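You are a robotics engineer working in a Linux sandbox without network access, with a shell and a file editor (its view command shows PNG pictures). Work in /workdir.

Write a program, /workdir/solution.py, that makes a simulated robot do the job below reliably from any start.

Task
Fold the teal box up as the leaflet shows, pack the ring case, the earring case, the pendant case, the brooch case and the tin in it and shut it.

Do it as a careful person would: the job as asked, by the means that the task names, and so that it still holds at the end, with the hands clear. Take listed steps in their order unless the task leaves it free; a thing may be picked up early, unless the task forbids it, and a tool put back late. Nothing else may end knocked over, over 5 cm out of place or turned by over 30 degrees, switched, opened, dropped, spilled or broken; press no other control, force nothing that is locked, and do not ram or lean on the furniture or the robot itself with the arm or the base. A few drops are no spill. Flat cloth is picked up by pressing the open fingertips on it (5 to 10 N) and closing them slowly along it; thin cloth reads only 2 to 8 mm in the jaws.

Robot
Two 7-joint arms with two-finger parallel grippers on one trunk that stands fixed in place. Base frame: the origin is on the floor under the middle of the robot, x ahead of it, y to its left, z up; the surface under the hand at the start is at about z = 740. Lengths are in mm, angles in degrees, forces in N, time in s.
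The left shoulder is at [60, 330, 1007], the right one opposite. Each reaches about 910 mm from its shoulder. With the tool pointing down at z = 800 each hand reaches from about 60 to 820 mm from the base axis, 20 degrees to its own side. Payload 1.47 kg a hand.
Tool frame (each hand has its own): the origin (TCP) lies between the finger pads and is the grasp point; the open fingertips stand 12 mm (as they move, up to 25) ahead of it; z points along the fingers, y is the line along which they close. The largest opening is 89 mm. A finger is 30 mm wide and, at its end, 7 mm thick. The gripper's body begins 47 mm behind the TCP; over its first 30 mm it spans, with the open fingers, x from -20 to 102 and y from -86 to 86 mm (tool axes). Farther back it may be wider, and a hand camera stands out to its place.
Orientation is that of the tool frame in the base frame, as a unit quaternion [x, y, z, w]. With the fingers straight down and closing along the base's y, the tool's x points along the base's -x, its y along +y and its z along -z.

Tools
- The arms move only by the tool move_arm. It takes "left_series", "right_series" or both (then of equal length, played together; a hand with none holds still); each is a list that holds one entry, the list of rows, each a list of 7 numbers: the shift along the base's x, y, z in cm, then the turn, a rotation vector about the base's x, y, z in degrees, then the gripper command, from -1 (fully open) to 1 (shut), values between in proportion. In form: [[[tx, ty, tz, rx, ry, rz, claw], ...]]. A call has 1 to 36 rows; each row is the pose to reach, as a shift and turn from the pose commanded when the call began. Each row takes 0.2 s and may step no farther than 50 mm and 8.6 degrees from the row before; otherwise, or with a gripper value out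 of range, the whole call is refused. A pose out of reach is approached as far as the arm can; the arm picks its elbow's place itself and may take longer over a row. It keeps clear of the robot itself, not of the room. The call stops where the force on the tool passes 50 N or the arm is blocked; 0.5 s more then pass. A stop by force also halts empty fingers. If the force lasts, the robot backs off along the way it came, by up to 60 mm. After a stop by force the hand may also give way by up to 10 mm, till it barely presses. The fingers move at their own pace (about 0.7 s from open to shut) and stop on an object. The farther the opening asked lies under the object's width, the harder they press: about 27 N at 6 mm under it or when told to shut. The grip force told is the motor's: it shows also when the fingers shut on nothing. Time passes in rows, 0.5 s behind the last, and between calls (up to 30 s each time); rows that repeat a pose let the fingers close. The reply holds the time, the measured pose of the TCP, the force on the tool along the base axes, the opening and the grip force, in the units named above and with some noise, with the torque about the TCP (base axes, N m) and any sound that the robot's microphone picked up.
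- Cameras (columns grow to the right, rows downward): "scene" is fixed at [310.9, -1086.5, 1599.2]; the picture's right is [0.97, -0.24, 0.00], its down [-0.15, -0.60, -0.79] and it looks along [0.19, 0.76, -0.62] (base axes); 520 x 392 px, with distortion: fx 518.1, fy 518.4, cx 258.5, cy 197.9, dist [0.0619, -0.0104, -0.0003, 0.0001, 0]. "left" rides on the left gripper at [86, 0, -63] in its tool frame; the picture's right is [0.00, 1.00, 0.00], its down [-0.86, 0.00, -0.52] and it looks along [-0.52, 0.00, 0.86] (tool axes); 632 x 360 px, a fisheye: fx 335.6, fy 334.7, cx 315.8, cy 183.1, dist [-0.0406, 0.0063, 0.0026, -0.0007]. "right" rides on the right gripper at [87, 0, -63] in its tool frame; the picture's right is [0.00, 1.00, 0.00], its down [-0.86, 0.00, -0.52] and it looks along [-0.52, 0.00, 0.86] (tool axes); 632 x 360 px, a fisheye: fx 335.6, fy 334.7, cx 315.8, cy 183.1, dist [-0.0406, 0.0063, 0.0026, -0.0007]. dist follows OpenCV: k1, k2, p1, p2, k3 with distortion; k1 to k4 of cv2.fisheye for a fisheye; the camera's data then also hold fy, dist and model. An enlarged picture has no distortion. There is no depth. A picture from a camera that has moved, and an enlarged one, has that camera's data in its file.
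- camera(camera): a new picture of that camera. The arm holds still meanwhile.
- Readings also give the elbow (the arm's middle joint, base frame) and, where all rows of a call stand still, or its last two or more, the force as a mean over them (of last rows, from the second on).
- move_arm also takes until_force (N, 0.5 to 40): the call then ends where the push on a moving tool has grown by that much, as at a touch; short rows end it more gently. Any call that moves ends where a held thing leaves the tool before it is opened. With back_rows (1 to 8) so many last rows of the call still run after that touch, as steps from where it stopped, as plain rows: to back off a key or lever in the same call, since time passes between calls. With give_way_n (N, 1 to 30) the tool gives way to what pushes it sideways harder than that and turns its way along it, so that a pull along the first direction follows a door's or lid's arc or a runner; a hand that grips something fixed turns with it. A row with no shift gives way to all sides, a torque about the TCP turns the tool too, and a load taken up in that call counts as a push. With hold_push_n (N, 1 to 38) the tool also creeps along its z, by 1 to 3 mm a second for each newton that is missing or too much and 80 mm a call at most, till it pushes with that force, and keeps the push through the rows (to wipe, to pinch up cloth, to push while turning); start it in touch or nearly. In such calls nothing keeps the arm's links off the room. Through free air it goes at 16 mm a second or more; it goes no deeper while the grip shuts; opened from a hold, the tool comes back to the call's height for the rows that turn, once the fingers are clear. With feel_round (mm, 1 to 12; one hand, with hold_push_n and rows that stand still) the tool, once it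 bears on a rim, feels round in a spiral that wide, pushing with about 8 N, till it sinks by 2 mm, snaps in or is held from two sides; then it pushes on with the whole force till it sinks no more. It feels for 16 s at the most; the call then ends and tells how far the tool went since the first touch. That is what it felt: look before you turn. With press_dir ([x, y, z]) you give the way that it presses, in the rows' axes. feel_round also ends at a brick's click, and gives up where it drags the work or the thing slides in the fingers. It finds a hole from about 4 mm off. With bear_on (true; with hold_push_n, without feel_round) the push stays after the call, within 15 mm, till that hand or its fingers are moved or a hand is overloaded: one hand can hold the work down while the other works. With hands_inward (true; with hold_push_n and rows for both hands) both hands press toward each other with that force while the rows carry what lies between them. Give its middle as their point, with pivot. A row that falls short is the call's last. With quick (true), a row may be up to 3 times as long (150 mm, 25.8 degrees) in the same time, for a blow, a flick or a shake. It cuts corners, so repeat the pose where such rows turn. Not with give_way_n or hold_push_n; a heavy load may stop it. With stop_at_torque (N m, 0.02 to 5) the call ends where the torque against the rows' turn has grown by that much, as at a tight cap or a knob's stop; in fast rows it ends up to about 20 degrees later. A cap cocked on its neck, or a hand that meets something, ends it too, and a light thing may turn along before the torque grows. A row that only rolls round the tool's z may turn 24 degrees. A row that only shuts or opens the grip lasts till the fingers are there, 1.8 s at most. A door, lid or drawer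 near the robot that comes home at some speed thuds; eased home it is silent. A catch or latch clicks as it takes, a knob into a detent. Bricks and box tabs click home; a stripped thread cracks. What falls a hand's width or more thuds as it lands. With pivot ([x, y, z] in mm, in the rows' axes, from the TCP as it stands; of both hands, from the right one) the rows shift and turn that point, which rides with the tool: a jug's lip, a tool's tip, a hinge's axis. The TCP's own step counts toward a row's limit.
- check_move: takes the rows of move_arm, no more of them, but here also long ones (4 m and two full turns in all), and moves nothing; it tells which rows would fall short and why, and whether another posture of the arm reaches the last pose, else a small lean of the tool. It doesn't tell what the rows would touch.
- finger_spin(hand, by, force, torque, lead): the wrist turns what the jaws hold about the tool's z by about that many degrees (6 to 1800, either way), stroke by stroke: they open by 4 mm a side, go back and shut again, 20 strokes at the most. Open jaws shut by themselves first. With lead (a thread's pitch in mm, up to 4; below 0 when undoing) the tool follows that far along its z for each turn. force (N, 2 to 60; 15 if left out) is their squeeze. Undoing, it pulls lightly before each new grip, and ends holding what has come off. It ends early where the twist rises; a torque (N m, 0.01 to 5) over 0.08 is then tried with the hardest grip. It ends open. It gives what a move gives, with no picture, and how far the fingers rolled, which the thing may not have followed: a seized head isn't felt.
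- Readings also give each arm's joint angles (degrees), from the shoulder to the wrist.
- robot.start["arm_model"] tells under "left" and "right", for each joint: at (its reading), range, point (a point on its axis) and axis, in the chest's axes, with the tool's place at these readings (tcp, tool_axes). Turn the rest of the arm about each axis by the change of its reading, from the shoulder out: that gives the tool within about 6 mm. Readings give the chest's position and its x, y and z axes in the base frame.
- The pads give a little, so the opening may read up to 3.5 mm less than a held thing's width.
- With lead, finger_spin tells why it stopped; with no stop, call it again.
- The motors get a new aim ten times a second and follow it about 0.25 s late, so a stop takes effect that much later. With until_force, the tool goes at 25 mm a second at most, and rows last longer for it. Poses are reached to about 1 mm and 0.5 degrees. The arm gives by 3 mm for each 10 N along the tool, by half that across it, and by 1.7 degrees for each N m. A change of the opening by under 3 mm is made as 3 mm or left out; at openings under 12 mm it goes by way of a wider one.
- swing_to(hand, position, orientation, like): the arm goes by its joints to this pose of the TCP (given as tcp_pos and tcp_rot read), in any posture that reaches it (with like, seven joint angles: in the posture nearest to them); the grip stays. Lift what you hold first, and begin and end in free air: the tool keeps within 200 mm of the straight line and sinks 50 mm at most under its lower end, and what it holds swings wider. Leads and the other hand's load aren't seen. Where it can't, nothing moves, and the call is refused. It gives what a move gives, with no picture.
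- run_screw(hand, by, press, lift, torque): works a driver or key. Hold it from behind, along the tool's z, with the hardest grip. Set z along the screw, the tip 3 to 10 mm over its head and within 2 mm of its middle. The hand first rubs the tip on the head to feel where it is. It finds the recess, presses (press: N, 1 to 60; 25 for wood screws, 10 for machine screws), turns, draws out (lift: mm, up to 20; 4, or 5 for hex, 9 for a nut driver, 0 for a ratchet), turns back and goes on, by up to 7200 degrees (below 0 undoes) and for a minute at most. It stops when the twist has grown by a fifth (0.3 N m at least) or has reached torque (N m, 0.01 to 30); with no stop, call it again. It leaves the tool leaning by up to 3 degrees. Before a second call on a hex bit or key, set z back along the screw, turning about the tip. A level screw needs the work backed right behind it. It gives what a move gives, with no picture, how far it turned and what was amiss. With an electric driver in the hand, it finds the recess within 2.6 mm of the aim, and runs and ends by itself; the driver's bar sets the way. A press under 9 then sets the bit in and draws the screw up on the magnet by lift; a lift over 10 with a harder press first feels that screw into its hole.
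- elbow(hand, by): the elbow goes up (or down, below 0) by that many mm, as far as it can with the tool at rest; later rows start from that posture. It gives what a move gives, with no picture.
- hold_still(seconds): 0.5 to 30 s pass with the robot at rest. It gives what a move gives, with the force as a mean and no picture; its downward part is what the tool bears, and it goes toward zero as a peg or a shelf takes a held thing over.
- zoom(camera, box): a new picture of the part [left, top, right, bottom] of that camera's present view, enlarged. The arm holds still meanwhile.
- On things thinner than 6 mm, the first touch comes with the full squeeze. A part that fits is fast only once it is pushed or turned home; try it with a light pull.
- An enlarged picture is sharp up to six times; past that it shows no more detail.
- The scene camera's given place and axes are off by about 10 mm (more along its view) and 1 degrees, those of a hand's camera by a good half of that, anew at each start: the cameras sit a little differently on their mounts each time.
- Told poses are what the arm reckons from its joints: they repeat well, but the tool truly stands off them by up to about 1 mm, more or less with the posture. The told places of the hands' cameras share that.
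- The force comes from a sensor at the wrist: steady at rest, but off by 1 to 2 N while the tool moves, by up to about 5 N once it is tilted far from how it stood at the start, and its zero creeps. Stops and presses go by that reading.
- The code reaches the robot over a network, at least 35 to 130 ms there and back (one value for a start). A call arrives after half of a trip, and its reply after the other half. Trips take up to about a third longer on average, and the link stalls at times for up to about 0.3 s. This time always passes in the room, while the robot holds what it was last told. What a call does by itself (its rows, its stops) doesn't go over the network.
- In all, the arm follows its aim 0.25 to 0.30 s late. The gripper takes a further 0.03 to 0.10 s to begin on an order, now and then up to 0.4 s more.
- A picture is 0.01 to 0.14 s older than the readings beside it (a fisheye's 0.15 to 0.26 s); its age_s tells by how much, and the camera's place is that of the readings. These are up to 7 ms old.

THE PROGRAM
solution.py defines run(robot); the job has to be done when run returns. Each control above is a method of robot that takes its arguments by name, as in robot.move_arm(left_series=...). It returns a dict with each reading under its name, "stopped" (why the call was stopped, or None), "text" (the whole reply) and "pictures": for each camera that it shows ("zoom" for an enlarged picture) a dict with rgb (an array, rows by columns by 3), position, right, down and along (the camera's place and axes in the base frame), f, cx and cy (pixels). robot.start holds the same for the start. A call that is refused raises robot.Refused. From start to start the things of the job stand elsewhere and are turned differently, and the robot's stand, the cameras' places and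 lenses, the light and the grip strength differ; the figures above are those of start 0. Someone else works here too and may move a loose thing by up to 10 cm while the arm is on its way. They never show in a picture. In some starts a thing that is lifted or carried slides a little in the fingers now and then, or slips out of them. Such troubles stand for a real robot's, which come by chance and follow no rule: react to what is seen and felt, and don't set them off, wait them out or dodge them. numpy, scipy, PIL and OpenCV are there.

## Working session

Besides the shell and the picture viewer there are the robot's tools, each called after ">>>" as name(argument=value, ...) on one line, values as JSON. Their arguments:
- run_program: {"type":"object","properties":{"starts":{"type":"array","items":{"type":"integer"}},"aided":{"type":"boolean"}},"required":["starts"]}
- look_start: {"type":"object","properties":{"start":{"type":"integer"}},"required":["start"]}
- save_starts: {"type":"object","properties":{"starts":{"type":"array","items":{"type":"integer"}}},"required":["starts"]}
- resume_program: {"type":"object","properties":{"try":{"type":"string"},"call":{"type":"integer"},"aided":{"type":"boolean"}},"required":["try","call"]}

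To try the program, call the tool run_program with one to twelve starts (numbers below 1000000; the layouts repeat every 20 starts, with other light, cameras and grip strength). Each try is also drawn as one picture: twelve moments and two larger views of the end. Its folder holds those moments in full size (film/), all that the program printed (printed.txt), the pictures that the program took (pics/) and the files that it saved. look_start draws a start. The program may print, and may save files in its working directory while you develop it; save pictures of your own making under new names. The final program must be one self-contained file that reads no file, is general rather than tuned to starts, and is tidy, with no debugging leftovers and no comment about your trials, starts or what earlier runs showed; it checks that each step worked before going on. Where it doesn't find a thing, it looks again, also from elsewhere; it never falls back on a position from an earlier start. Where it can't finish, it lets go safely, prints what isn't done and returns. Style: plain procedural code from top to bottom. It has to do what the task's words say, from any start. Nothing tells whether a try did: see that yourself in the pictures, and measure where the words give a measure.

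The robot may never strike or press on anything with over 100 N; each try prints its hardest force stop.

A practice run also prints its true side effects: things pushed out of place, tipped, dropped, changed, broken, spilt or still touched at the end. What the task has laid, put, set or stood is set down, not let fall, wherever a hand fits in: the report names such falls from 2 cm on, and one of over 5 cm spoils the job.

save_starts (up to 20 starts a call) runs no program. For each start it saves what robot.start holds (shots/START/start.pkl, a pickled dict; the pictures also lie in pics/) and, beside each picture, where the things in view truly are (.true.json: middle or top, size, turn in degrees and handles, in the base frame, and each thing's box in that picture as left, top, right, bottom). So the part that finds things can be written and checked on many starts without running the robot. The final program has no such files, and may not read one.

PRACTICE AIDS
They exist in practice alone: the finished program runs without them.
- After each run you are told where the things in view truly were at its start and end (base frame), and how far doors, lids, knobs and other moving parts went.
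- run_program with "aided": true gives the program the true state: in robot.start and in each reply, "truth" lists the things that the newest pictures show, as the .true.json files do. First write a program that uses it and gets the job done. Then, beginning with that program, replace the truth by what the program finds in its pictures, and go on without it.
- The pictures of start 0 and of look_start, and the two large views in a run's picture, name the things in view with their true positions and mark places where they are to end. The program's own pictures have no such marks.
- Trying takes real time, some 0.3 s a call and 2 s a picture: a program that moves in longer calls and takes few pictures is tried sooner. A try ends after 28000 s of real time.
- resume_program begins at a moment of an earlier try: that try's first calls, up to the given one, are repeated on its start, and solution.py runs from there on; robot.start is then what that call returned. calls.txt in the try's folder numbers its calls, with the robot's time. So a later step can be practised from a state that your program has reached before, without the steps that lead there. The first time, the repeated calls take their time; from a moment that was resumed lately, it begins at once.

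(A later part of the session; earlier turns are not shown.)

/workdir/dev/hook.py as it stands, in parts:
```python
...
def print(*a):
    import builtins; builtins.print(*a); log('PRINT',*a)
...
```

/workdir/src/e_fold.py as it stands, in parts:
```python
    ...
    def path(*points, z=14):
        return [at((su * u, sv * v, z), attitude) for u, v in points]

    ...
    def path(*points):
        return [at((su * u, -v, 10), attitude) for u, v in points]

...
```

```bash
cd /workdir && grep -n "^def " solution.py; sed -n '/^def run/,$p' solution.py
```

```text
31:def vec(*values):
35:def unit(v):
39:def cs(angle):
43:def heading(angle):
47:def bearing(v):
51:def wrap(angle):
55:def turn(rotvec):
59:def frame(z, x):
66:def other(hand):
70:def shoulder(hand):
74:def stretch(hand, point, fingers):
79:def finger_length(gap):
86:def command(name, **arguments):
97:def measured(hand):
102:def opening(hand):
106:def raw_force(hand):
111:def rows_along(paths, step):
130:def ran_through(reply, moved):
146:def move_hands(paths, step=15, **options):
164:def move(hand, *waypoints, **options):
168:def shift(hand, by, **options):
172:def set_gap(hand, gap):
176:def tare(hand):
183:def swing(hand, position, axes):
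203:def both_sides(half):
228:def panel_frames(angles):
239:def rim(outline, spacing):
249:def box_axes(yaw):
253:def to_base(point, pose=None):
258:def to_box(point):
262:def along(direction):
279:def colours(rgb):
283:def grow(mask, radius):
287:def distance_to(mask):
291:def read_picture(hand, picture):
314:def look(hand):
318:def camera_pose(view, mount):
323:def project(view, points, mount=None):
332:def sample(image, pixels, outside=0.0):
336:def panel_pixels(view, pose, angles, mount=None):
346:def silhouette(view, pixels):
353:def fingertip_pixel(views):
361:def fit_box(views, slack, tips=(), scales=(12, 6, 3, 2, 1, 1)):
405:def search_box(views, reach, turns):
420:def table_map(views, key, height=0.0):
425:def find_blank(views):
443:def item_outline(name, size):
453:def item_match(views, name, size, colour, poses, floor, blur):
468:def ground_under(place):
473:def find_item(views, name, size, colour, where):
495:def footprint():
503:def cell_of(points):
507:def on_map(cells, points, outside=0.0):
512:def map_table(views):
530:def item_cells(names, margin=0):
540:def ways_to_lie(name):
548:def find_items(views, names, needed, reach=np.inf, fallen=False):
565:def agreement(views, pose, angles):
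571:def follow_box(views):
595:def locate(options=()):
623:def leaning(u, v, camera):
627:def at(point, attitude, gap=0):
633:def tip(hand):
638:def force(hand):
642:def nudge(hand, by, **options):
646:def wrist_roll(hand, position, axes):
651:def travel(hand, waypoint):
663:def lower(hand, waypoint, limit=7):
670:def bear(hand, wanted, tries=4):
679:def let_go(hand):
688:def holder_last():
693:def hold(hand, spot, attitude, preload=(0, 0), load=33):
712:def steady(hand, spot, attitude, preload=(0, 0), load=33):
722:def strain(hand, position, axes):
729:def room_round(cells):
734:def short_of(room, points, wanted):
738:def best_place(work):
762:def slide_box():
784:def stand_back(hand):
792:def clear_hands():
821:def ray(out, angle):
826:def seat(hand, edge, out, attitude, push, height=2.0):
848:def carry(hand, out, length, first, last, push):
859:def break_crease(hand, hinge, out, length, attitude, last=38):
870:def reach_edge(hand, edge, out, attitude):
876:def lift_panel(hand, name, hinge, out, length, attitude, broken=38, rest=14, push=6):
887:def bend(hand, name, hinge, out, length, attitude, last, limit):
909:def fold(name, least, work, *arguments):
926:def fold_side(end):
934:def fold_ear(end, wall):
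956:def persist(hand, waypoint):
963:def raise_front():
977:def astride(inner, z, gap, lean, u=-40):
982:def roll_front(steps):
997:def lock_front():
1022:def make_front():
1045:def tuck_ear(hand, end):
1071:def pinch_flap(hand):
1095:def pull_up(hand):
1111:def raise_back():
1138:def fold_wing(end):
1145:def fold_flap():
1160:def rectangle(x0, x1, y0, y1, z):
1164:def hand_points(gap):
1172:def clearance(points, name):
1188:def grasp_cost(name, feet, grasp):
1197:def foot(name):
1201:def fits_slot(name, grasp):
1205:def hand_for(name):
1209:def choose_grasp(name):
1224:def grasp_pose(place, grasp, above, gap):
1229:def holding(grasp):
1233:def search_item(name):
1241:def pick(name):
1270:def carry_over(place, grasp):
1280:def set_down(name, place, grasp, early=14):
1299:def free_spot(name, grasp):
1310:def free_slot(name, grasp):
1333:def overhang(name):
1340:def near(pose, other_pose):
1344:def put_aside():
1350:def drag(name):
1362:def set_in_box(name, grasp):
1375:def pack(name):
1405:def behind_lid(wall, lid, radius, away=0):
1412:def lift_lid():
1436:def sweep_lid():
1449:def shut_lid():
1479:def shut():
1501:def survey(height):
1516:def find_things():
1529:def fold_sides():
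1536:def fold_ears():
1544:def fold_front_wall():
1557:def fold_back_wall():
1564:def fold_lid():
1572:def pack_things():
1581:def give_up():
1595:def run(robot):
def run(robot):
    """Do the steps in the leaflet's order; stop safely at the first that cannot be done."""
    S.update(robot=robot, reply=robot.start, zero={}, load={}, heard="", items={}, sizes=dict(SIZES), packed=[],
             colours={name: name for name in SIZES},
             mount={hand: np.zeros(6) for hand in SIDE}, stand={hand: 150 for hand in SIDE},
             angles={name: 0.0 for name in list(PANELS)[1:]})
    S["aim"] = {hand: (*measured(hand), opening(hand)) for hand in SIDE}
    steps = [("finding the box", find_things), ("the sides", fold_sides), ("the ears", fold_ears),
             ("the front wall", fold_front_wall), ("the back wall", fold_back_wall), ("the wings and the flap", fold_lid),
             ("packing", pack_things), ("shutting", shut)]
    for index, (_, step) in enumerate(steps):
        try:
            step()
        except Failed as trouble:
            give_up()
            print(f"Stopped: {trouble}. Not done: {', '.join(title for title, _ in steps[index:])}.")
            return
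    print("The box is folded, packed and shut.")
```

```bash
cd /workdir && sed -n '1229,1500p' solution.py; sed -n '1570,1594p' solution.py
```

```text
def holding(grasp):
    return abs(opening(grasp[0]) - grasp[2] + 1) < 5


def search_item(name):
    """Look for a thing all over the table; it may have fallen on its side."""
    for height in (1080, 1020):
        if find_items(survey(height), [name], 1.2, fallen=True):
            return
    raise Failed(f"the {name} was not found")


def pick(name):
    """Take a thing off the table. Returns the grasp, or None if it is not in the fingers."""
    for _ in range(5):
        hand, axes, width, _ = grasp = choose_grasp(name)[1]
        stand_back(other(hand))
        travel(hand, grasp_pose(foot(name), grasp, 80, width + 16))
        before = foot(name)
        views = [look(hand)]
        if not find_items(views, [name], 0.55, reach=150):
            return None
        S["clutter"] &= grow(table_map(views, "wood") == 0, 1)
        grasp = choose_grasp(name)[1]
        if grasp[0] == hand and np.linalg.norm(foot(name) - before) < 15 and abs(grasp[1] - axes).max() < 0.22:
            break
    else:
        return None
    move(hand, grasp_pose(foot(name), grasp, 45, width + 16))
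    tare(hand)
    if move(hand, grasp_pose(foot(name), grasp, 0, None), step=5, until_force=6):
        set_gap(hand, width - 8)
        if holding(grasp) and shift(hand, 30 * UP) and holding(grasp):
            S["carried"] = name, grasp
            return grasp
        move(hand, grasp_pose(foot(name), grasp, 1, None), step=5, until_force=6)
        set_gap(hand, width + 16)
    shift(hand, 90 * UP)
    return None


def carry_over(place, grasp):
    """Carry the thing steadily to above that place, just high enough to clear the walls."""
    hand = grasp[0]
    (p0, R0, _), (p1, R1, _) = S["aim"][hand], grasp_pose(place, grasp, 78, None)
    spin = wrist_roll(hand, p1, R1) - wrist_roll(hand, p0, R0)
    spin += wrap(bearing(R1[:, 0]) - bearing(R0[:, 0]) - spin)
    middle = (p0 + p1) / 2 - (abs(p1[0] - p0[0]) / 4, 0, 0)
    move(hand, (vec(*p0[:2], p1[2]), None, None), (vec(*middle[:2], p1[2]), turn(spin / 2 * UP) @ R0, None), (p1, R1, None), step=22)


def set_down(name, place, grasp, early=14):
    """Set the thing down there. Returns False if it slipped out, or met something more than early above its place."""
    hand, axes, width, _ = grasp
    if holding(grasp):
        carry_over(place, grasp)
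    if holding(grasp):
        tare(hand)
        move(hand, grasp_pose(place, grasp, -1.5, None), step=5, until_force=6)
    off, kept = measured(hand)[0] - grasp_pose(place, grasp, 0, None)[0], holding(grasp)
    if kept and off[2] > early:
        shift(hand, (78 - off[2]) * UP)
        return False
    S["items"][name] = vec(*(place + off)[:2], bearing(axes[:, 0 if width == S["sizes"][name][1] else 1]))
    set_gap(hand, width + 5)
    del S["carried"]
    shift(hand, max(125 - off[2], 30) * UP)
    return kept


def free_spot(name, grasp):
    """A place on the table near the thing, with room all round and easy to reach."""
    hand, spots = grasp[0], CELLS[::3, ::3].reshape(-1, 3)
    room = room_round(S["clutter"] | ~S["table"] | footprint() | item_cells(S["items"].keys() - {name}))
    cost = (np.linalg.norm(spots - foot(name), axis=1) / 25 + short_of(room, spots, 90)
            + short_of(room_round(S["clutter"]), spots, 135)
            + np.maximum(abs(stretch(hand, spots, -UP) - 470) - 130, 0) + np.maximum(-SIDE[hand] * spots[:, 1], 0))
    best = np.argsort(cost)[:150]
    return spots[best[np.argmin(cost[best] + grasp_cost(name, spots[best], grasp))]]


def free_slot(name, grasp):
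    """The place nearest to the thing's slot where it and the fingers fit into the box, and the grasp turned for it."""
    (hand, _, width, offset), size = grasp, S["sizes"][name]
    depth = size[0] + size[1] - width
    points = np.vstack([hand_points(width + 5), *[rectangle(-k * depth / 2, k * depth / 2, -k * width / 2, k * width / 2, offset[2])
                                                  for k in (0.4, 1)]])
    options = []
    for closing, (camera, half) in enumerate(((V, (width / 2, depth / 2)), (U, (depth / 2, width / 2)))):
        spots = np.mgrid[-150:151:3, -120:121:3].reshape(2, -1).T + SLOTS[name][:2]
        spots = spots[np.all((spots - half >= FREE_FLOOR[0]) & (spots + half <= FREE_FLOOR[1]), axis=1)]
        places = to_base(np.c_[spots, np.full(len(spots), CARD)])
        for way in (camera, -camera):
            axes = frame(-UP, along(way))
            room = clearance((places + offset)[:, None] + points @ axes.T, name)
            cost = (np.linalg.norm(spots - SLOTS[name][:2], axis=1) + 12 * np.maximum(4 - room, 0) + 40 * (closing != SLOTS[name][2])
                    + strain(hand, places + offset, axes) + abs(wrist_roll(hand, places, axes)) / 30)
            options.append((cost.min(), room[cost.argmin()], places[cost.argmin()], (hand, axes, width, offset)))
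    _, room, place, grasp = min(options, key=lambda option: option[0])
    if room < -1:
        raise Failed(f"there is no room for the {name} in the box")
    return place, grasp


def overhang(name):
    """How far a thing reaches beyond the part of the floor that the lid's flap and wings leave free."""
    points = item_outline(name, S["sizes"][name])[0] * complex(*cs(S["items"][name][2]))
    placed = to_box(foot(name) + np.c_[points.real, points.imag, 0 * points.real])[:, :2]
    return max((FREE_FLOOR[0] - placed).max(), (placed - FREE_FLOOR[1]).max())


def near(pose, other_pose):
    return np.linalg.norm((pose - other_pose)[:2]) < 12 and abs(wrap(4 * (pose[2] - other_pose[2]))) < 4 * 15


def put_aside():
    """Set what is in the fingers down on the table."""
    name, grasp = S["carried"]
    return set_down(name, free_spot(name, grasp), grasp, 30)


def drag(name):
    """With the fingertips on its top, slide a thing away from the box's walls."""
    hand, top = hand_for(name), to_box(foot(name)) + S["sizes"][name][2] * UP
    attitude = leaning(0, 0, U)
    stand_back(other(hand))
    travel(hand, at((*top[:2], HOVER), attitude))
    if not move(hand, at(top - 6 * UP, attitude), step=5, until_force=5):
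        bear(hand, 7 * UP, 2)
        nudge(hand, 28 * unit((*(vec(*SLOTS[name][:2]) / 2 - top[:2]), 0)), step=5)
    let_go(hand)


def set_in_box(name, grasp):
    """Set the carried thing into its slot. Returns whether that went well."""
    for attempt in range(3):
        carry_over(*free_slot(name, grasp))
        find_items(locate(), S["packed"] if attempt else [], 0.7, reach=40)
        place, grasp = free_slot(name, grasp)
        if set_down(name, place, grasp):
            return True
        if "carried" not in S:
            break
    return False


def pack(name):
    """Put a thing into its slot. One that lies awkwardly is first moved to a free spot; one that has
    fallen into the box is put right if the fingers get round it or if it is in the lid's way."""
    if name not in S["items"]:
        search_item(name)
    for _ in range(8):
        hemmed_in = overhang(name) < 30 and choose_grasp(name)[0] > 110
        if hemmed_in and overhang(name) < 5:
            return
        grasp = drag(name) if hemmed_in else pick(name)
        placed = grasp and fits_slot(name, grasp) and set_in_box(name, grasp)
        aside = "carried" in S and put_aside()
        if "carried" in S:
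            raise Failed(f"there is nowhere to set the {name} down")
        pose = S["items"][name]
        if not ((placed or aside) and find_items([look(hand) for hand in SIDE], [name], 0.55, reach=150)):
            search_item(name)
        if placed and near(S["items"][name], pose):
            S["items"][name] = pose
            return
    raise Failed(f"the {name} could not be put into the box")


# ---------------------------------------------------------------- shutting

BRACE = leaning(0, -1.2, U)
BACK_CREASE = vec(0, -81.5, 1.5)
LID_FOLDS = [{"back wall": wall, "lid": lid} for wall in (0, 15, 30, 50, 70, 88) for lid in (0, 20, 40, 55, 70, 80)]


def behind_lid(wall, lid, radius, away=0):
    """The back hand's fingertips at the lid's outer face, this far from its crease, with these folds."""
    angle, lean = wall + lid, np.clip(155 - wall - lid, 0, 35)
    point = BACK_CREASE + WALL * ray(-V, wall) + radius * ray(-V, angle) + (1.5 + away) * ray(-V, angle - 90)
    return at(point + 15 * ray(-V, -lean), leaning(0, np.tan(np.radians(lean)), -V))


def lift_lid():
    """Lift the lid and the back wall as one, by the corner where the flap stands up, till the fingertips get
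    behind it. While they are caught on the corner they keep to its arc, since a push would buckle the lid."""
    hand, attitude = S["back"], leaning(0, -0.07, -V)
    for first in (0, 4, 4):
        length = BACK_CREASE[1] - FLAP_HINGE + 1.5
        reach_edge(hand, BACK_CREASE - (length + 30) * V, -V, attitude)
        free = 0
        if seat(hand, BACK_CREASE - length * V, -V, attitude, 6.5):
            centre = S["aim"][hand][0] - along(length * ray(-V, first))
            for angle in (10, 20, 31, 42, 50, 57, 63, 68, 72):
                move(hand, (centre + along(length * ray(-V, angle)), None, None), step=20)
                push = force(hand) @ ray(-V, angle)
                length += np.clip(0.6 * (push - 3), -0.5 if angle < 40 else -2.5, 2)
                free = free + 1 if push < 1.5 else 0
            if free >= 4:
                return
            move(hand, *[(centre + along((length + out) * ray(-V, angle)), None, None) for out, angle in (
                (25, 70), (60, 55), (75, 35))], step=20)
        let_go(hand)
        locate(LID_FOLDS)
    raise Failed("the fingers did not get behind the lid")


def sweep_lid():
    """Stand the back wall up, and then bring the lid over till its flap hangs above the front wall."""
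    back, wall, lid = S["back"], S["angles"]["back wall"], S["angles"]["lid"]
    if wall + lid < 40:
        lift_lid()
        path = [(78, 0, 129), (90, 0, 128), (90, 15, 125), (90, 30, 110), (90, 45, 85), (90, 58, 62)]
    else:       # the lid is creased already, so push close to the back wall
        travel(back, behind_lid(wall, lid, 90, 70))
        path = [(wall, lid, 45, 15), *[(angle, min(lid, 58), 45) for angle in np.linspace(wall, 90, 4)]]
    if not move(back, *[behind_lid(*step) for step in (*path, (90, 65, 55))], step=10, until_force=12):
        raise Failed("the lid caught on something")


def shut_lid():
    """Sweep the lid over, tuck its flap in behind the front wall, and press it home."""
    front, back = S["front"], S["back"]

    def on_flap(v, z):
        return at((0, v + 4.5, z - 5.4), BRACE)

    travel(front, at((0, 110, 130), BRACE))
    lower(front, at((0, 105, 32), BRACE))
    move(front, at((0, 88.5, 32), BRACE))
    sweep_lid()
    move(front, on_flap(115, 40), on_flap(115, 130), on_flap(96, 130), on_flap(77, 108), on_flap(69, 100), on_flap(60, 95), step=10)
    for lid, v, z in ((69, 61, 86), (72, 62, 81), (75, 64, 78)):
        move_hands({back: [behind_lid(90, lid, 55)], front: [on_flap(v, z)]})
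    move(front, on_flap(90, 95), on_flap(90, 120))
    for lid in (80, 85, 89):
        move(back, behind_lid(90, lid, 55))
        if force(back)[2] > 9:
            raise Failed("the lid caught on something")
    move(front, at((0, 63.5, 100), leaning(0, -0.6, U)))
    tare(front)
    move(front, at((0, 63.5, 68), leaning(0, -0.6, U)), step=5, until_force=8)
    let_go(back)
    for _ in range(9):
        if force(front)[2] < 10 and tip(front)[2] > 62:
            nudge(front, -1.5 * UP)
    if tip(front)[2] > 67:
        raise Failed("the lid did not come down on the walls")


def shut():
    for _ in range(3):
        try:
            shut_lid()
            pressed = True
        except Failed as trouble:
            print(f"lid: {trouble}")
            pressed = False
        S["stand"] = {S["front"]: 150, S["back"]: 150 if pressed else 370}
        for hand in (S["front"], S["back"]):
            let_go(hand)
            shift(hand, along((V if hand == S["front"] else -V) * 40) + 40 * UP)
        clear_hands()
        S["angles"].update({"back wall": 88, "lid": 92, "flap": 90})
        locate(LID_FOLDS)
        if pressed and S["angles"]["back wall"] + S["angles"]["lid"] > 174:
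            return
    raise Failed("the lid would not stay shut")


# ---------------------------------------------------------------- the job



def pack_things():
    S["stand"][S["front"]] = 280
    clear_hands()
    for name in SLOTS:
        pack(name)
        S["packed"].append(name)
    clear_hands()


def give_up():
    """Set down what is carried, and take both hands off the box."""
    for hand in holder_last():
        try:
            if "carried" in S and S["carried"][1][0] == hand:
                put_aside()
            elif opening(hand) > 1:
                set_gap(hand, opening(hand) + 12)
            if "box" in S:
                let_go(hand)
        except Failed as trouble:
            print(f"{hand} hand: {trouble}")
```

View /workdir/runs/082_start115/film.png

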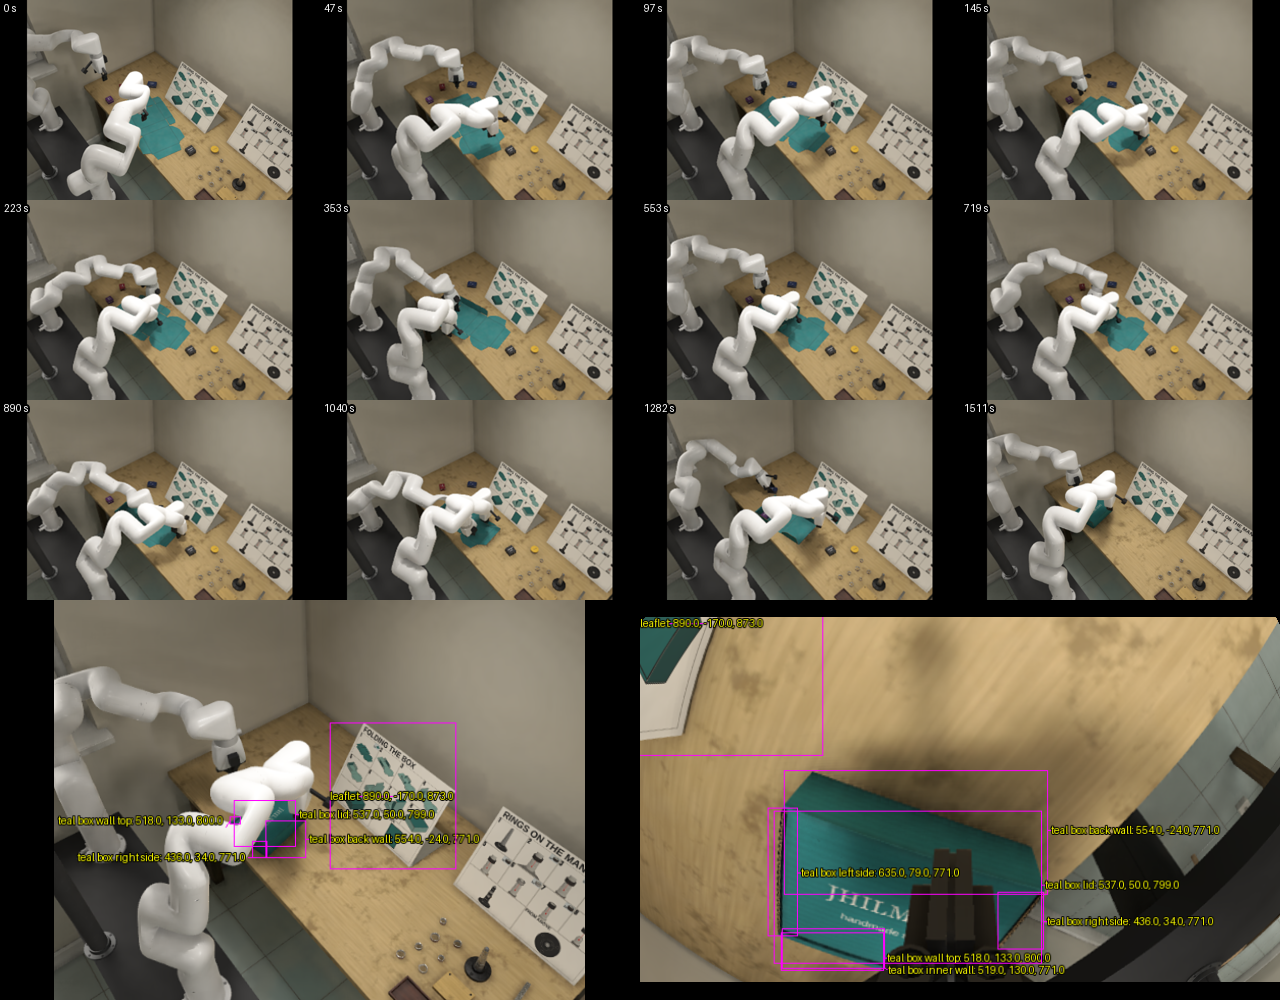

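```bash
cd /workdir && cat > dev/montage_final.py <<'E'
import glob, os, re
from PIL import Image, ImageDraw
runs = sorted(glob.glob('runs/08[23]_start*'))
for part in range(2):
    sheet = Image.new('RGB', (632*2, 360*3))
    for i, d in enumerate(runs[part*6:part*6+6]):
        pics = sorted(glob.glob(d+'/pics/*.png'), key=lambda p:int(os.path.basename(p).split('_')[0]))
        nums = [int(os.path.basename(p).split('_')[0]) for p in pics]
        # the pair before the last long gap
        k = max(j for j in range(1,len(nums)) if nums[j]-nums[j-1] > 35)
        pair = pics[k-2:k]
        import numpy as np
        def teal(p):
            a=np.asarray(Image.open(p).convert('RGB')).astype(int)
            return ((a[...,1]>a[...,0]+15)&(a[...,2]>a[...,0]+10)).mean()
        print(d, [os.path.basename(p) for p in pair], [round(teal(p),2) for p in pair], nums[k:])
        p = max(pair, key=teal)
        im = Image.open(p).convert('RGB')
        ImageDraw.Draw(im).text((5,5), d.split('_')[-1]+' '+os.path.basename(p), fill=(255,255,0))
        sheet.paste(im, ((i%2)*632, (i//2)*360))
    sheet.save(f'dev/final_packed_{part}.png')
E
python3 dev/montage_final.py
```

```text
runs/082_start104 ['727_left.png', '728_right.png'] [np.float64(0.03), np.float64(0.22)] [784, 785]
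runs/082_start115 ['920_left.png', '921_right.png'] [np.float64(0.04), np.float64(0.23)] [977, 978]
runs/082_start116 ['848_left.png', '849_right.png'] [np.float64(0.05), np.float64(0.23)] [904, 905]
runs/082_start117 ['1034_left.png', '1035_right.png'] [np.float64(0.11), np.float64(0.21)] [1090, 1091]
runs/082_start120 ['831_left.png', '832_right.png'] [np.float64(0.04), np.float64(0.23)] [887, 888]
runs/082_start227 ['775_left.png', '776_right.png'] [np.float64(0.03), np.float64(0.22)] [831, 832]
runs/083_start246 ['739_left.png', '740_right.png'] [np.float64(0.05), np.float64(0.25)] [796, 797]
runs/083_start308 ['764_left.png', '765_right.png'] [np.float64(0.03), np.float64(0.26)] [819, 820]
runs/083_start409 ['817_left.png', '818_right.png'] [np.float64(0.1), np.float64(0.23)] [874, 875]
runs/083_start513 ['885_left.png', '886_right.png'] [np.float64(0.04), np.float64(0.24)] [940, 941]
runs/083_start611 ['833_left.png', '834_right.png'] [np.float64(0.04), np.float64(0.21)] [889, 890]
runs/083_start734 ['916_left.png', '917_right.png'] [np.float64(0.04), np.float64(0.22)] [973, 974]
```

View /workdir/dev/final_packed_0.png

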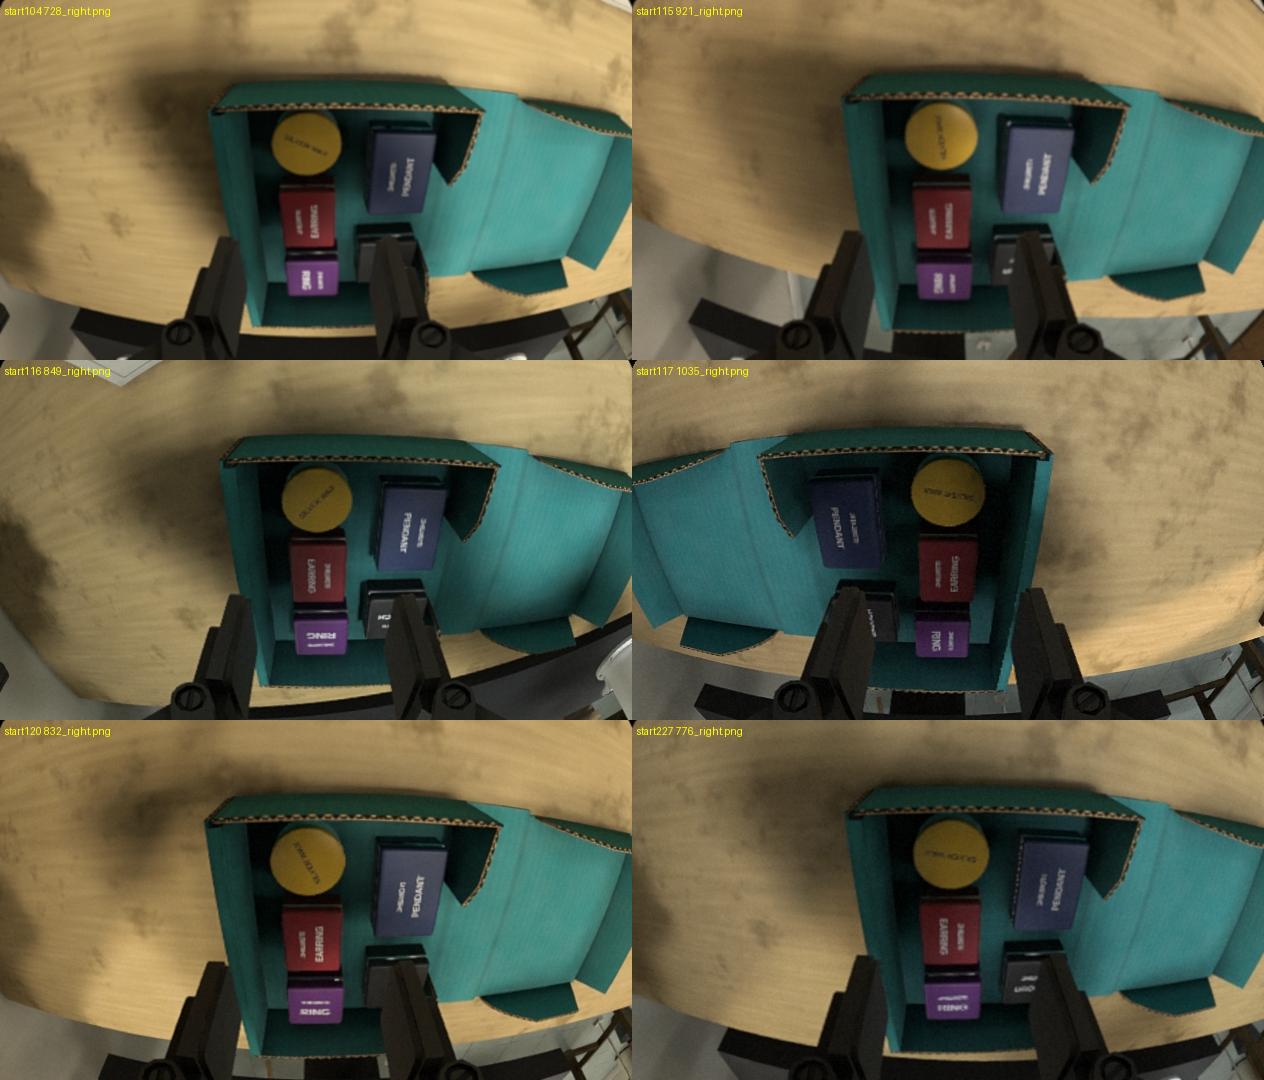

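View /workdir/dev/final_packed_1.png

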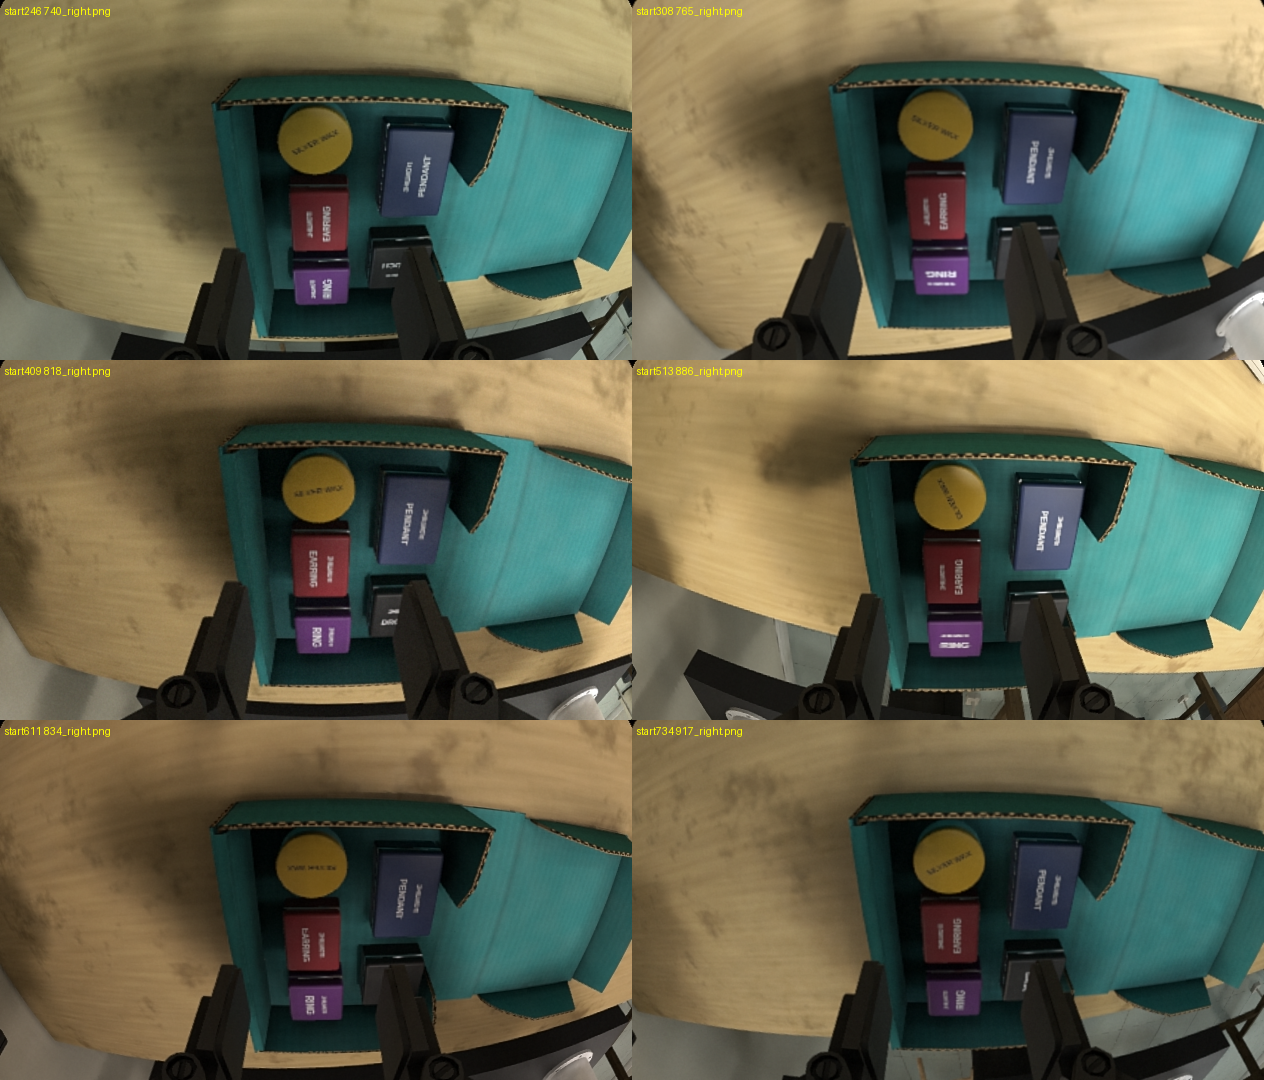

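```bash
cd /workdir && sed -n '1501,1515p' solution.py; python3 - <<'E'
import glob
for d in sorted(glob.glob('runs/08[23]_start*'))+sorted(glob.glob('runs/0[78]*_start10[789]'))+sorted(glob.glob('runs/07*_start55')):
    calls=[l.split()[3] if len(l.split())>3 else '?' for l in open(d+'/calls.txt')]
    s=''.join({'move_arm':'m','swing_to':'S','camera':'c','check_move':'k','hold_still':'h','elbow':'e'}.get(c,'?') for c in calls)
    print(d[5:], s[:28], '...', s[-260:-45])
E
```

```text
def survey(height):
    """Look over the table from four places with each hand."""
    move_hands({hand: [(vec(*measured(hand)[0][:2], max(measured(hand)[0][2], 1000)), None, 0)] for hand in SIDE}, step=40)
    for hand, side in SIDE.items():
        swing(hand, vec(400, 330 * side, height + 20), frame(-UP, (0, -side, 0)))
    views = []
    for hand, side in SIDE.items():
        views.append(look(hand))
        for x, y, camera in ((330, 130, (-1, -0.3)), (540, 130, (1, 0)), (480, 260, (0, 1))):
            swing(hand, vec(x, y * side, height), frame(-UP, (camera[0], camera[1] * side, 0)))
            move(hand, (None, None, None))
            views.append(look(hand))
    return views


082_start104 mSScSmcSmcSmccSmcSmcSmcSmSmc ... mmmmmmmmmmmmmmmmmmSmccmmSmccmmmmmmmmmccSmmmmmmmmmmmmmmmmmmmmmmmmmmmmmmmmmSmccmmSmccmmmmmmmmmccSmmmmmmmmmmmmmmmmmmmSmccmmSmSmcmmmmmccmmmmccSmcmmmmmccmmmmccSmcmmmmmccmmmmccSmSmcmmmmmccmmmmccSmcmmmmmccmmmmccSmSmmmSmmmm
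082_start115 mSScSmcSmcSmccSmcSmcSmcSmSmc ... mSmccmmmmmmmmmccSmmmmmmmmmmmmmmmmmmmmmmmmmmmmmmmmSmccmmSmccmmmmmmmmmccSmmmmmmmmmmmmmmmmmmmSmccmmSmSmcmmmmmccmmmmccSmcmmmmmccmmmmccSmcmmmmmmmmccSmcmmmmmccmmmmccSmSmcmmmmmccmmmmccSmcmmmmmmmmccmcmmmmmccmmmmccSmSmmmSmmm
082_start116 mSScSmcSmcSmccSmcSmcSmcSmSmc ... mmmmmmmmmmmmmmmmmmmmmSmccmmSmccmmmmmmmmmccSmmmmmmmmmmmmmmmmmmmmmmmmmmmmmmmSmccmmSmccmmmmmmmmmccSmmmmmmmmmmmmmmmmmmmSmccmmSmSmcmmmmmccmmmmccSmcmmmmmccmmmmccSmcmmmmmccmmmmccSmSmcmmmmmccmmmmccSmcmmmmmccmmmmccSmSmmmSmmm
082_start117 mSScSmcSmcSmccSmcSmcSmcSmSmc ... mmmmmmmmmmSmccmmSmccmmmmmmmmccSmmmmmmmmmmmmmmmmmmmmmmmmmmmmmmmmSmccmmSmccmmmmmmmmccSmmmmmmmmmmmmmmmmmSmccmmSmSmcmmmmmccmmmmccSmcmmmmmccmmmmccSmcmmmmmmmmccmSmcmmmmmccmmmmccSmSmcmmmmmccmmmmccSmcmmmmmccmmmmccSmSmmmSmmm
082_start120 mSScSmcSmcSmccSmcSmcSmcSmSmc ... mmmmmmmmccSmmmmmmmmmmmmmmmmmmSmccmmSmSmcmmmmmccmmmSScSmcSmcSmccSmcSmcSmcSmSmcmmmmmccmmmSScSmcSmcSmccSmcSmcSmcSmSmcmmmmmccmmmmccSmcmmmmmmmmccmcmmmmmccmmmmccSmcmmmmmccmmmmccSmSmcmmmmmccmmmmccSmcmmmmmccmmmmccSmSmmmSmmm
082_start227 mSScSmcSmcSmccSmcSmcSmcSmSmc ... mmmmmccSmmmmmmmmmmmmmmmmmmmmmmmmmmmmmmmSmccmmSmccmmmmmmmmmccSmmmmmmmmmmmmmmmmmmSmccmmSmSmcmmmmmccmmmmccSmcmmmmmccmmmSScSmcSmcSmccSmcSmcSmcSmSmcmmmmmccmmmmccSmcmmmmmccmmmmccSmSmcmmmmmccmmmmccSmcmmmmmccmmmmccSmSmmmSmm
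083_start246 mSScSmcSmcSmccSmcSmcSmcSmSmc ... mmmmmmmmmmmmmmmmmmmmmSmccmmSmccmmmmmmmmmccSmmmmmmmmmmmmmmmmmmmmmmmmmmmmmmmSmccmmSmccmmmmmmmmmccSmmmmmmmmmmmmmmmmmmSmccmmSmSmcmmmmmccmmmmccSmcmmmmmccmmmmccSmcmmmmmccmmmmccSmSmcmmmmmccmmmmccSmcmmmmmccmmmmccSmSmmmSmmmm
083_start308 mSScSmcSmcSmccSmcSmcSmcSmSmc ... mmmmmmmmmmmmmmmmmmmmSmccmmSmccmmmmmmmmmccSmmmmmmmmmmmmmmmmmmmmmmmmmmmmmmmmmmSmccmmSmccmmmmmmmmmccSmmmmmmmmmmmmmmmmmmmSmccmmSmSmcmmmmmccmmmmccSmcmmmmmccmmmmccSmcmmmmmccmmmmccSmSmcmmmmmccmmmmccSmcmmmmmccmmmmccSmSmmmSm
083_start409 mSScSmcSmcSmccSmcSmcSmcSmSmc ... mmmmmmmmmmmmmmmmmmmmmmmmmmmmmSmccmmSmccmmmmmmmmmccSmmmmmmmmmmmmmmmmmmSmccmmSmSmcmmmmmccmmmmccSmcmmmmmmmmccmcmmmmmccmmmmccSmcmmmmmccmmmmccSmSmcmmmmmmmSScSmcSmcSmccSmcSmcSmcSmSmcmmmmmccmmmmccSmcmmmmmccmmmmccSmSmmmSmmm
083_start513 mSScSmcSmcSmccSmcSmcSmcSmSmc ... mmmmmmmmmmSmccmmSmccmmmmmmmmmccSmmmmmmmmmmmmmmmmmmmmmmmmmmmmmmmSmccmmSmccmmmmmmmmmccSmmmmmmmmmmmmmmmmmmmSmccmmSmSmcmmmmmccmmmmccSmcmmmmmccmmmmccSmcmmmmmccmmmmccSmSmcmmmmmmmmccmcmmmmmccmmmmccSmcmmmmmccmmmmccSmSmmmSmm
083_start611 mSScSmcSmcSmccSmcSmcSmcSmSmc ... mmmmmmmmmmmmmmmmmmmmmmSmccmmSmccmmmmmmmmmccSmmmmmmmmmmmmmmmmmmmmmmmmmmmmmmmSmccmmSmccmmmmmmmmmccSmmmmmmmmmmmmmmmmmmSmccmmSmSmcmmmmmccmmmmccSmcmmmmmccmmmmccSmcmmmmmccmmmmccSmSmcmmmmmccmmmmccSmcmmmmmccmmmmccSmSmmmSmmm
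083_start734 mSScSmcSmcSmccSmcSmcSmcSmSmc ... cmmSmccmmmmmmmmmccSmmmmmmmmmmmmmmmmmmmmmmmmmmmmmmmmmmmmmmSmccmmSmccmmmmmmmmmccSmmmmmmmmmmmmmmmmmmmSmccmmSmSmcmmcmmmmmccmmmmccSmcmmmmmccmmmmccSmcmmmmmmmmccSmcmmmmmccmmmmccSmSmcmmmmmccmmmmccSmcmmmmmccmmmmccSmSmmmSmmmm
078_start107 mSScSmcSmcSmccSmcSmcSmcSmSmc ... mmmmmmmmmmmmmmmmmmmmmmSmccmmSmccmmmmmmmmccSmmmmmmmmmmmmmmmmmmSmccmmSmSmcmmmmSScSmcSmcSmccSmcSmcSmcSmSmcmmmmmccmmmSScSmcSmcSmccSmcSmcSmcSmSmcmmmmmccmmmmccSmcmmmmmccmmmmccSmSmcmmmmmccmmmmccSmcmmmmmccmmmmccSmSmmmSmmmmm
078_start108 mSScSmcSmcSmccSmcSmcSmcSmSmc ... mmmmmSmccmmSmccmmmmmmmmmccSmmmmmmmmmmmmmmmmmmSmccmmSmSmcmmmmmmmmSScSmcSmcSmccSmcSmcSmcSmSmcmmmmmccmmmmccSmcmmmmmccmmmmccSmcmmmmmccmmmmccSmSmcmmmmmccmmmmccSmcmmmmmmmSScSmcSmcSmccSmcSmcSmcSmSmcmmmmmccmmmmccSmSmmmSmmmm
078_start109 mSScSmcSmcSmccSmcSmcSmcSmSmc ... mmmmmmmmccSmmmmmmmmmmmmmmmmmmmSmccmmSmSmcmmmmmccmmmSScSmcSmcSmccSmcSmcSmcSmSmcmmmmmccmmmmccSmcmmmmmmmmccmcmmmmmccmmmmccSmcmmmmmccmmmmccSmSmcmmmmmccmmmmccSmcmmmmmccmmmmccSmSmmmSmmmmmmmmmmmmmmmmmmmmmmmmmmmmmmmmmmmmmmm
```

```bash
cd /workdir && python3 - <<'E'
import glob, os, re
from PIL import Image, ImageDraw
for d in ['runs/082_start120','runs/082_start227','runs/083_start409']:
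    rows=[l.split() for l in open(d+'/calls.txt')]
    s=''.join({'move_arm':'m','swing_to':'S','camera':'c'}.get(r[3],'?') for r in rows)
    cams=[i for i,c in enumerate(s) if c=='c']
    pics=sorted(glob.glob(d+'/pics/*.png'), key=lambda p:int(os.path.basename(p).split('_')[0]))
    pics=pics[len(pics)-len(cams):]
    for n,m in enumerate(re.finditer('mSScSmcSmcSmcc', s)):
        if m.start()<5: continue
        i=m.start()
        print(d, 'search at call', i+1, [' '.join(r) for r in rows[i-10:i+1]])
        k=max(j for j,c in enumerate(cams) if c<i)
        sel=pics[k-2:k+1]+pics[k+1:k+10]
        sheet=Image.new('RGB',(474*3,270*4))
        for j,p in enumerate(sel):
            im=Image.open(p).convert('RGB').resize((474,270))
            ImageDraw.Draw(im).text((5,5),os.path.basename(p),fill=(255,255,0))
            sheet.paste(im,((j%3)*474,(j//3)*270))
        sheet.save(f'dev/slip_{d.split("start")[1]}_{n}.png')
E
ls dev/slip_*
```

```text
runs/082_start120 search at call 614 ['604 999.8 s camera', '605 1001.6 s move_arm', '606 1004.5 s move_arm', '607 1006.9 s move_arm', '608 1008.4 s move_arm', '609 1010.1 s move_arm', '610 1010.3 s camera', '611 1010.5 s camera', '612 1013.0 s move_arm', '613 1014.9 s move_arm', '614 1016.6 s move_arm']
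runs/082_start120 search at call 651 ['641 1059.2 s camera', '642 1061.0 s move_arm', '643 1063.9 s move_arm', '644 1066.3 s move_arm', '645 1067.8 s move_arm', '646 1070.2 s move_arm', '647 1070.3 s camera', '648 1070.5 s camera', '649 1073.1 s move_arm', '650 1074.9 s move_arm', '651 1076.6 s move_arm']
runs/082_start227 search at call 627 ['617 1000.1 s camera', '618 1001.8 s move_arm', '619 1004.6 s move_arm', '620 1006.9 s move_arm', '621 1008.3 s move_arm', '622 1010.3 s move_arm', '623 1010.3 s camera', '624 1010.5 s camera', '625 1012.9 s move_arm', '626 1014.7 s move_arm', '627 1016.3 s move_arm']
runs/083_start409 search at call 701 ['691 1135.3 s move_arm', '692 1137.6 s swing_to', '693 1139.4 s move_arm', '694 1139.5 s camera', '695 1141.2 s move_arm', '696 1144.0 s move_arm', '697 1146.3 s move_arm', '698 1147.5 s move_arm', '699 1149.7 s move_arm', '700 1151.9 s move_arm', '701 1153.8 s move_arm']
dev/slip_120_1.png
dev/slip_120_2.png
dev/slip_227_1.png
dev/slip_409_1.png
```

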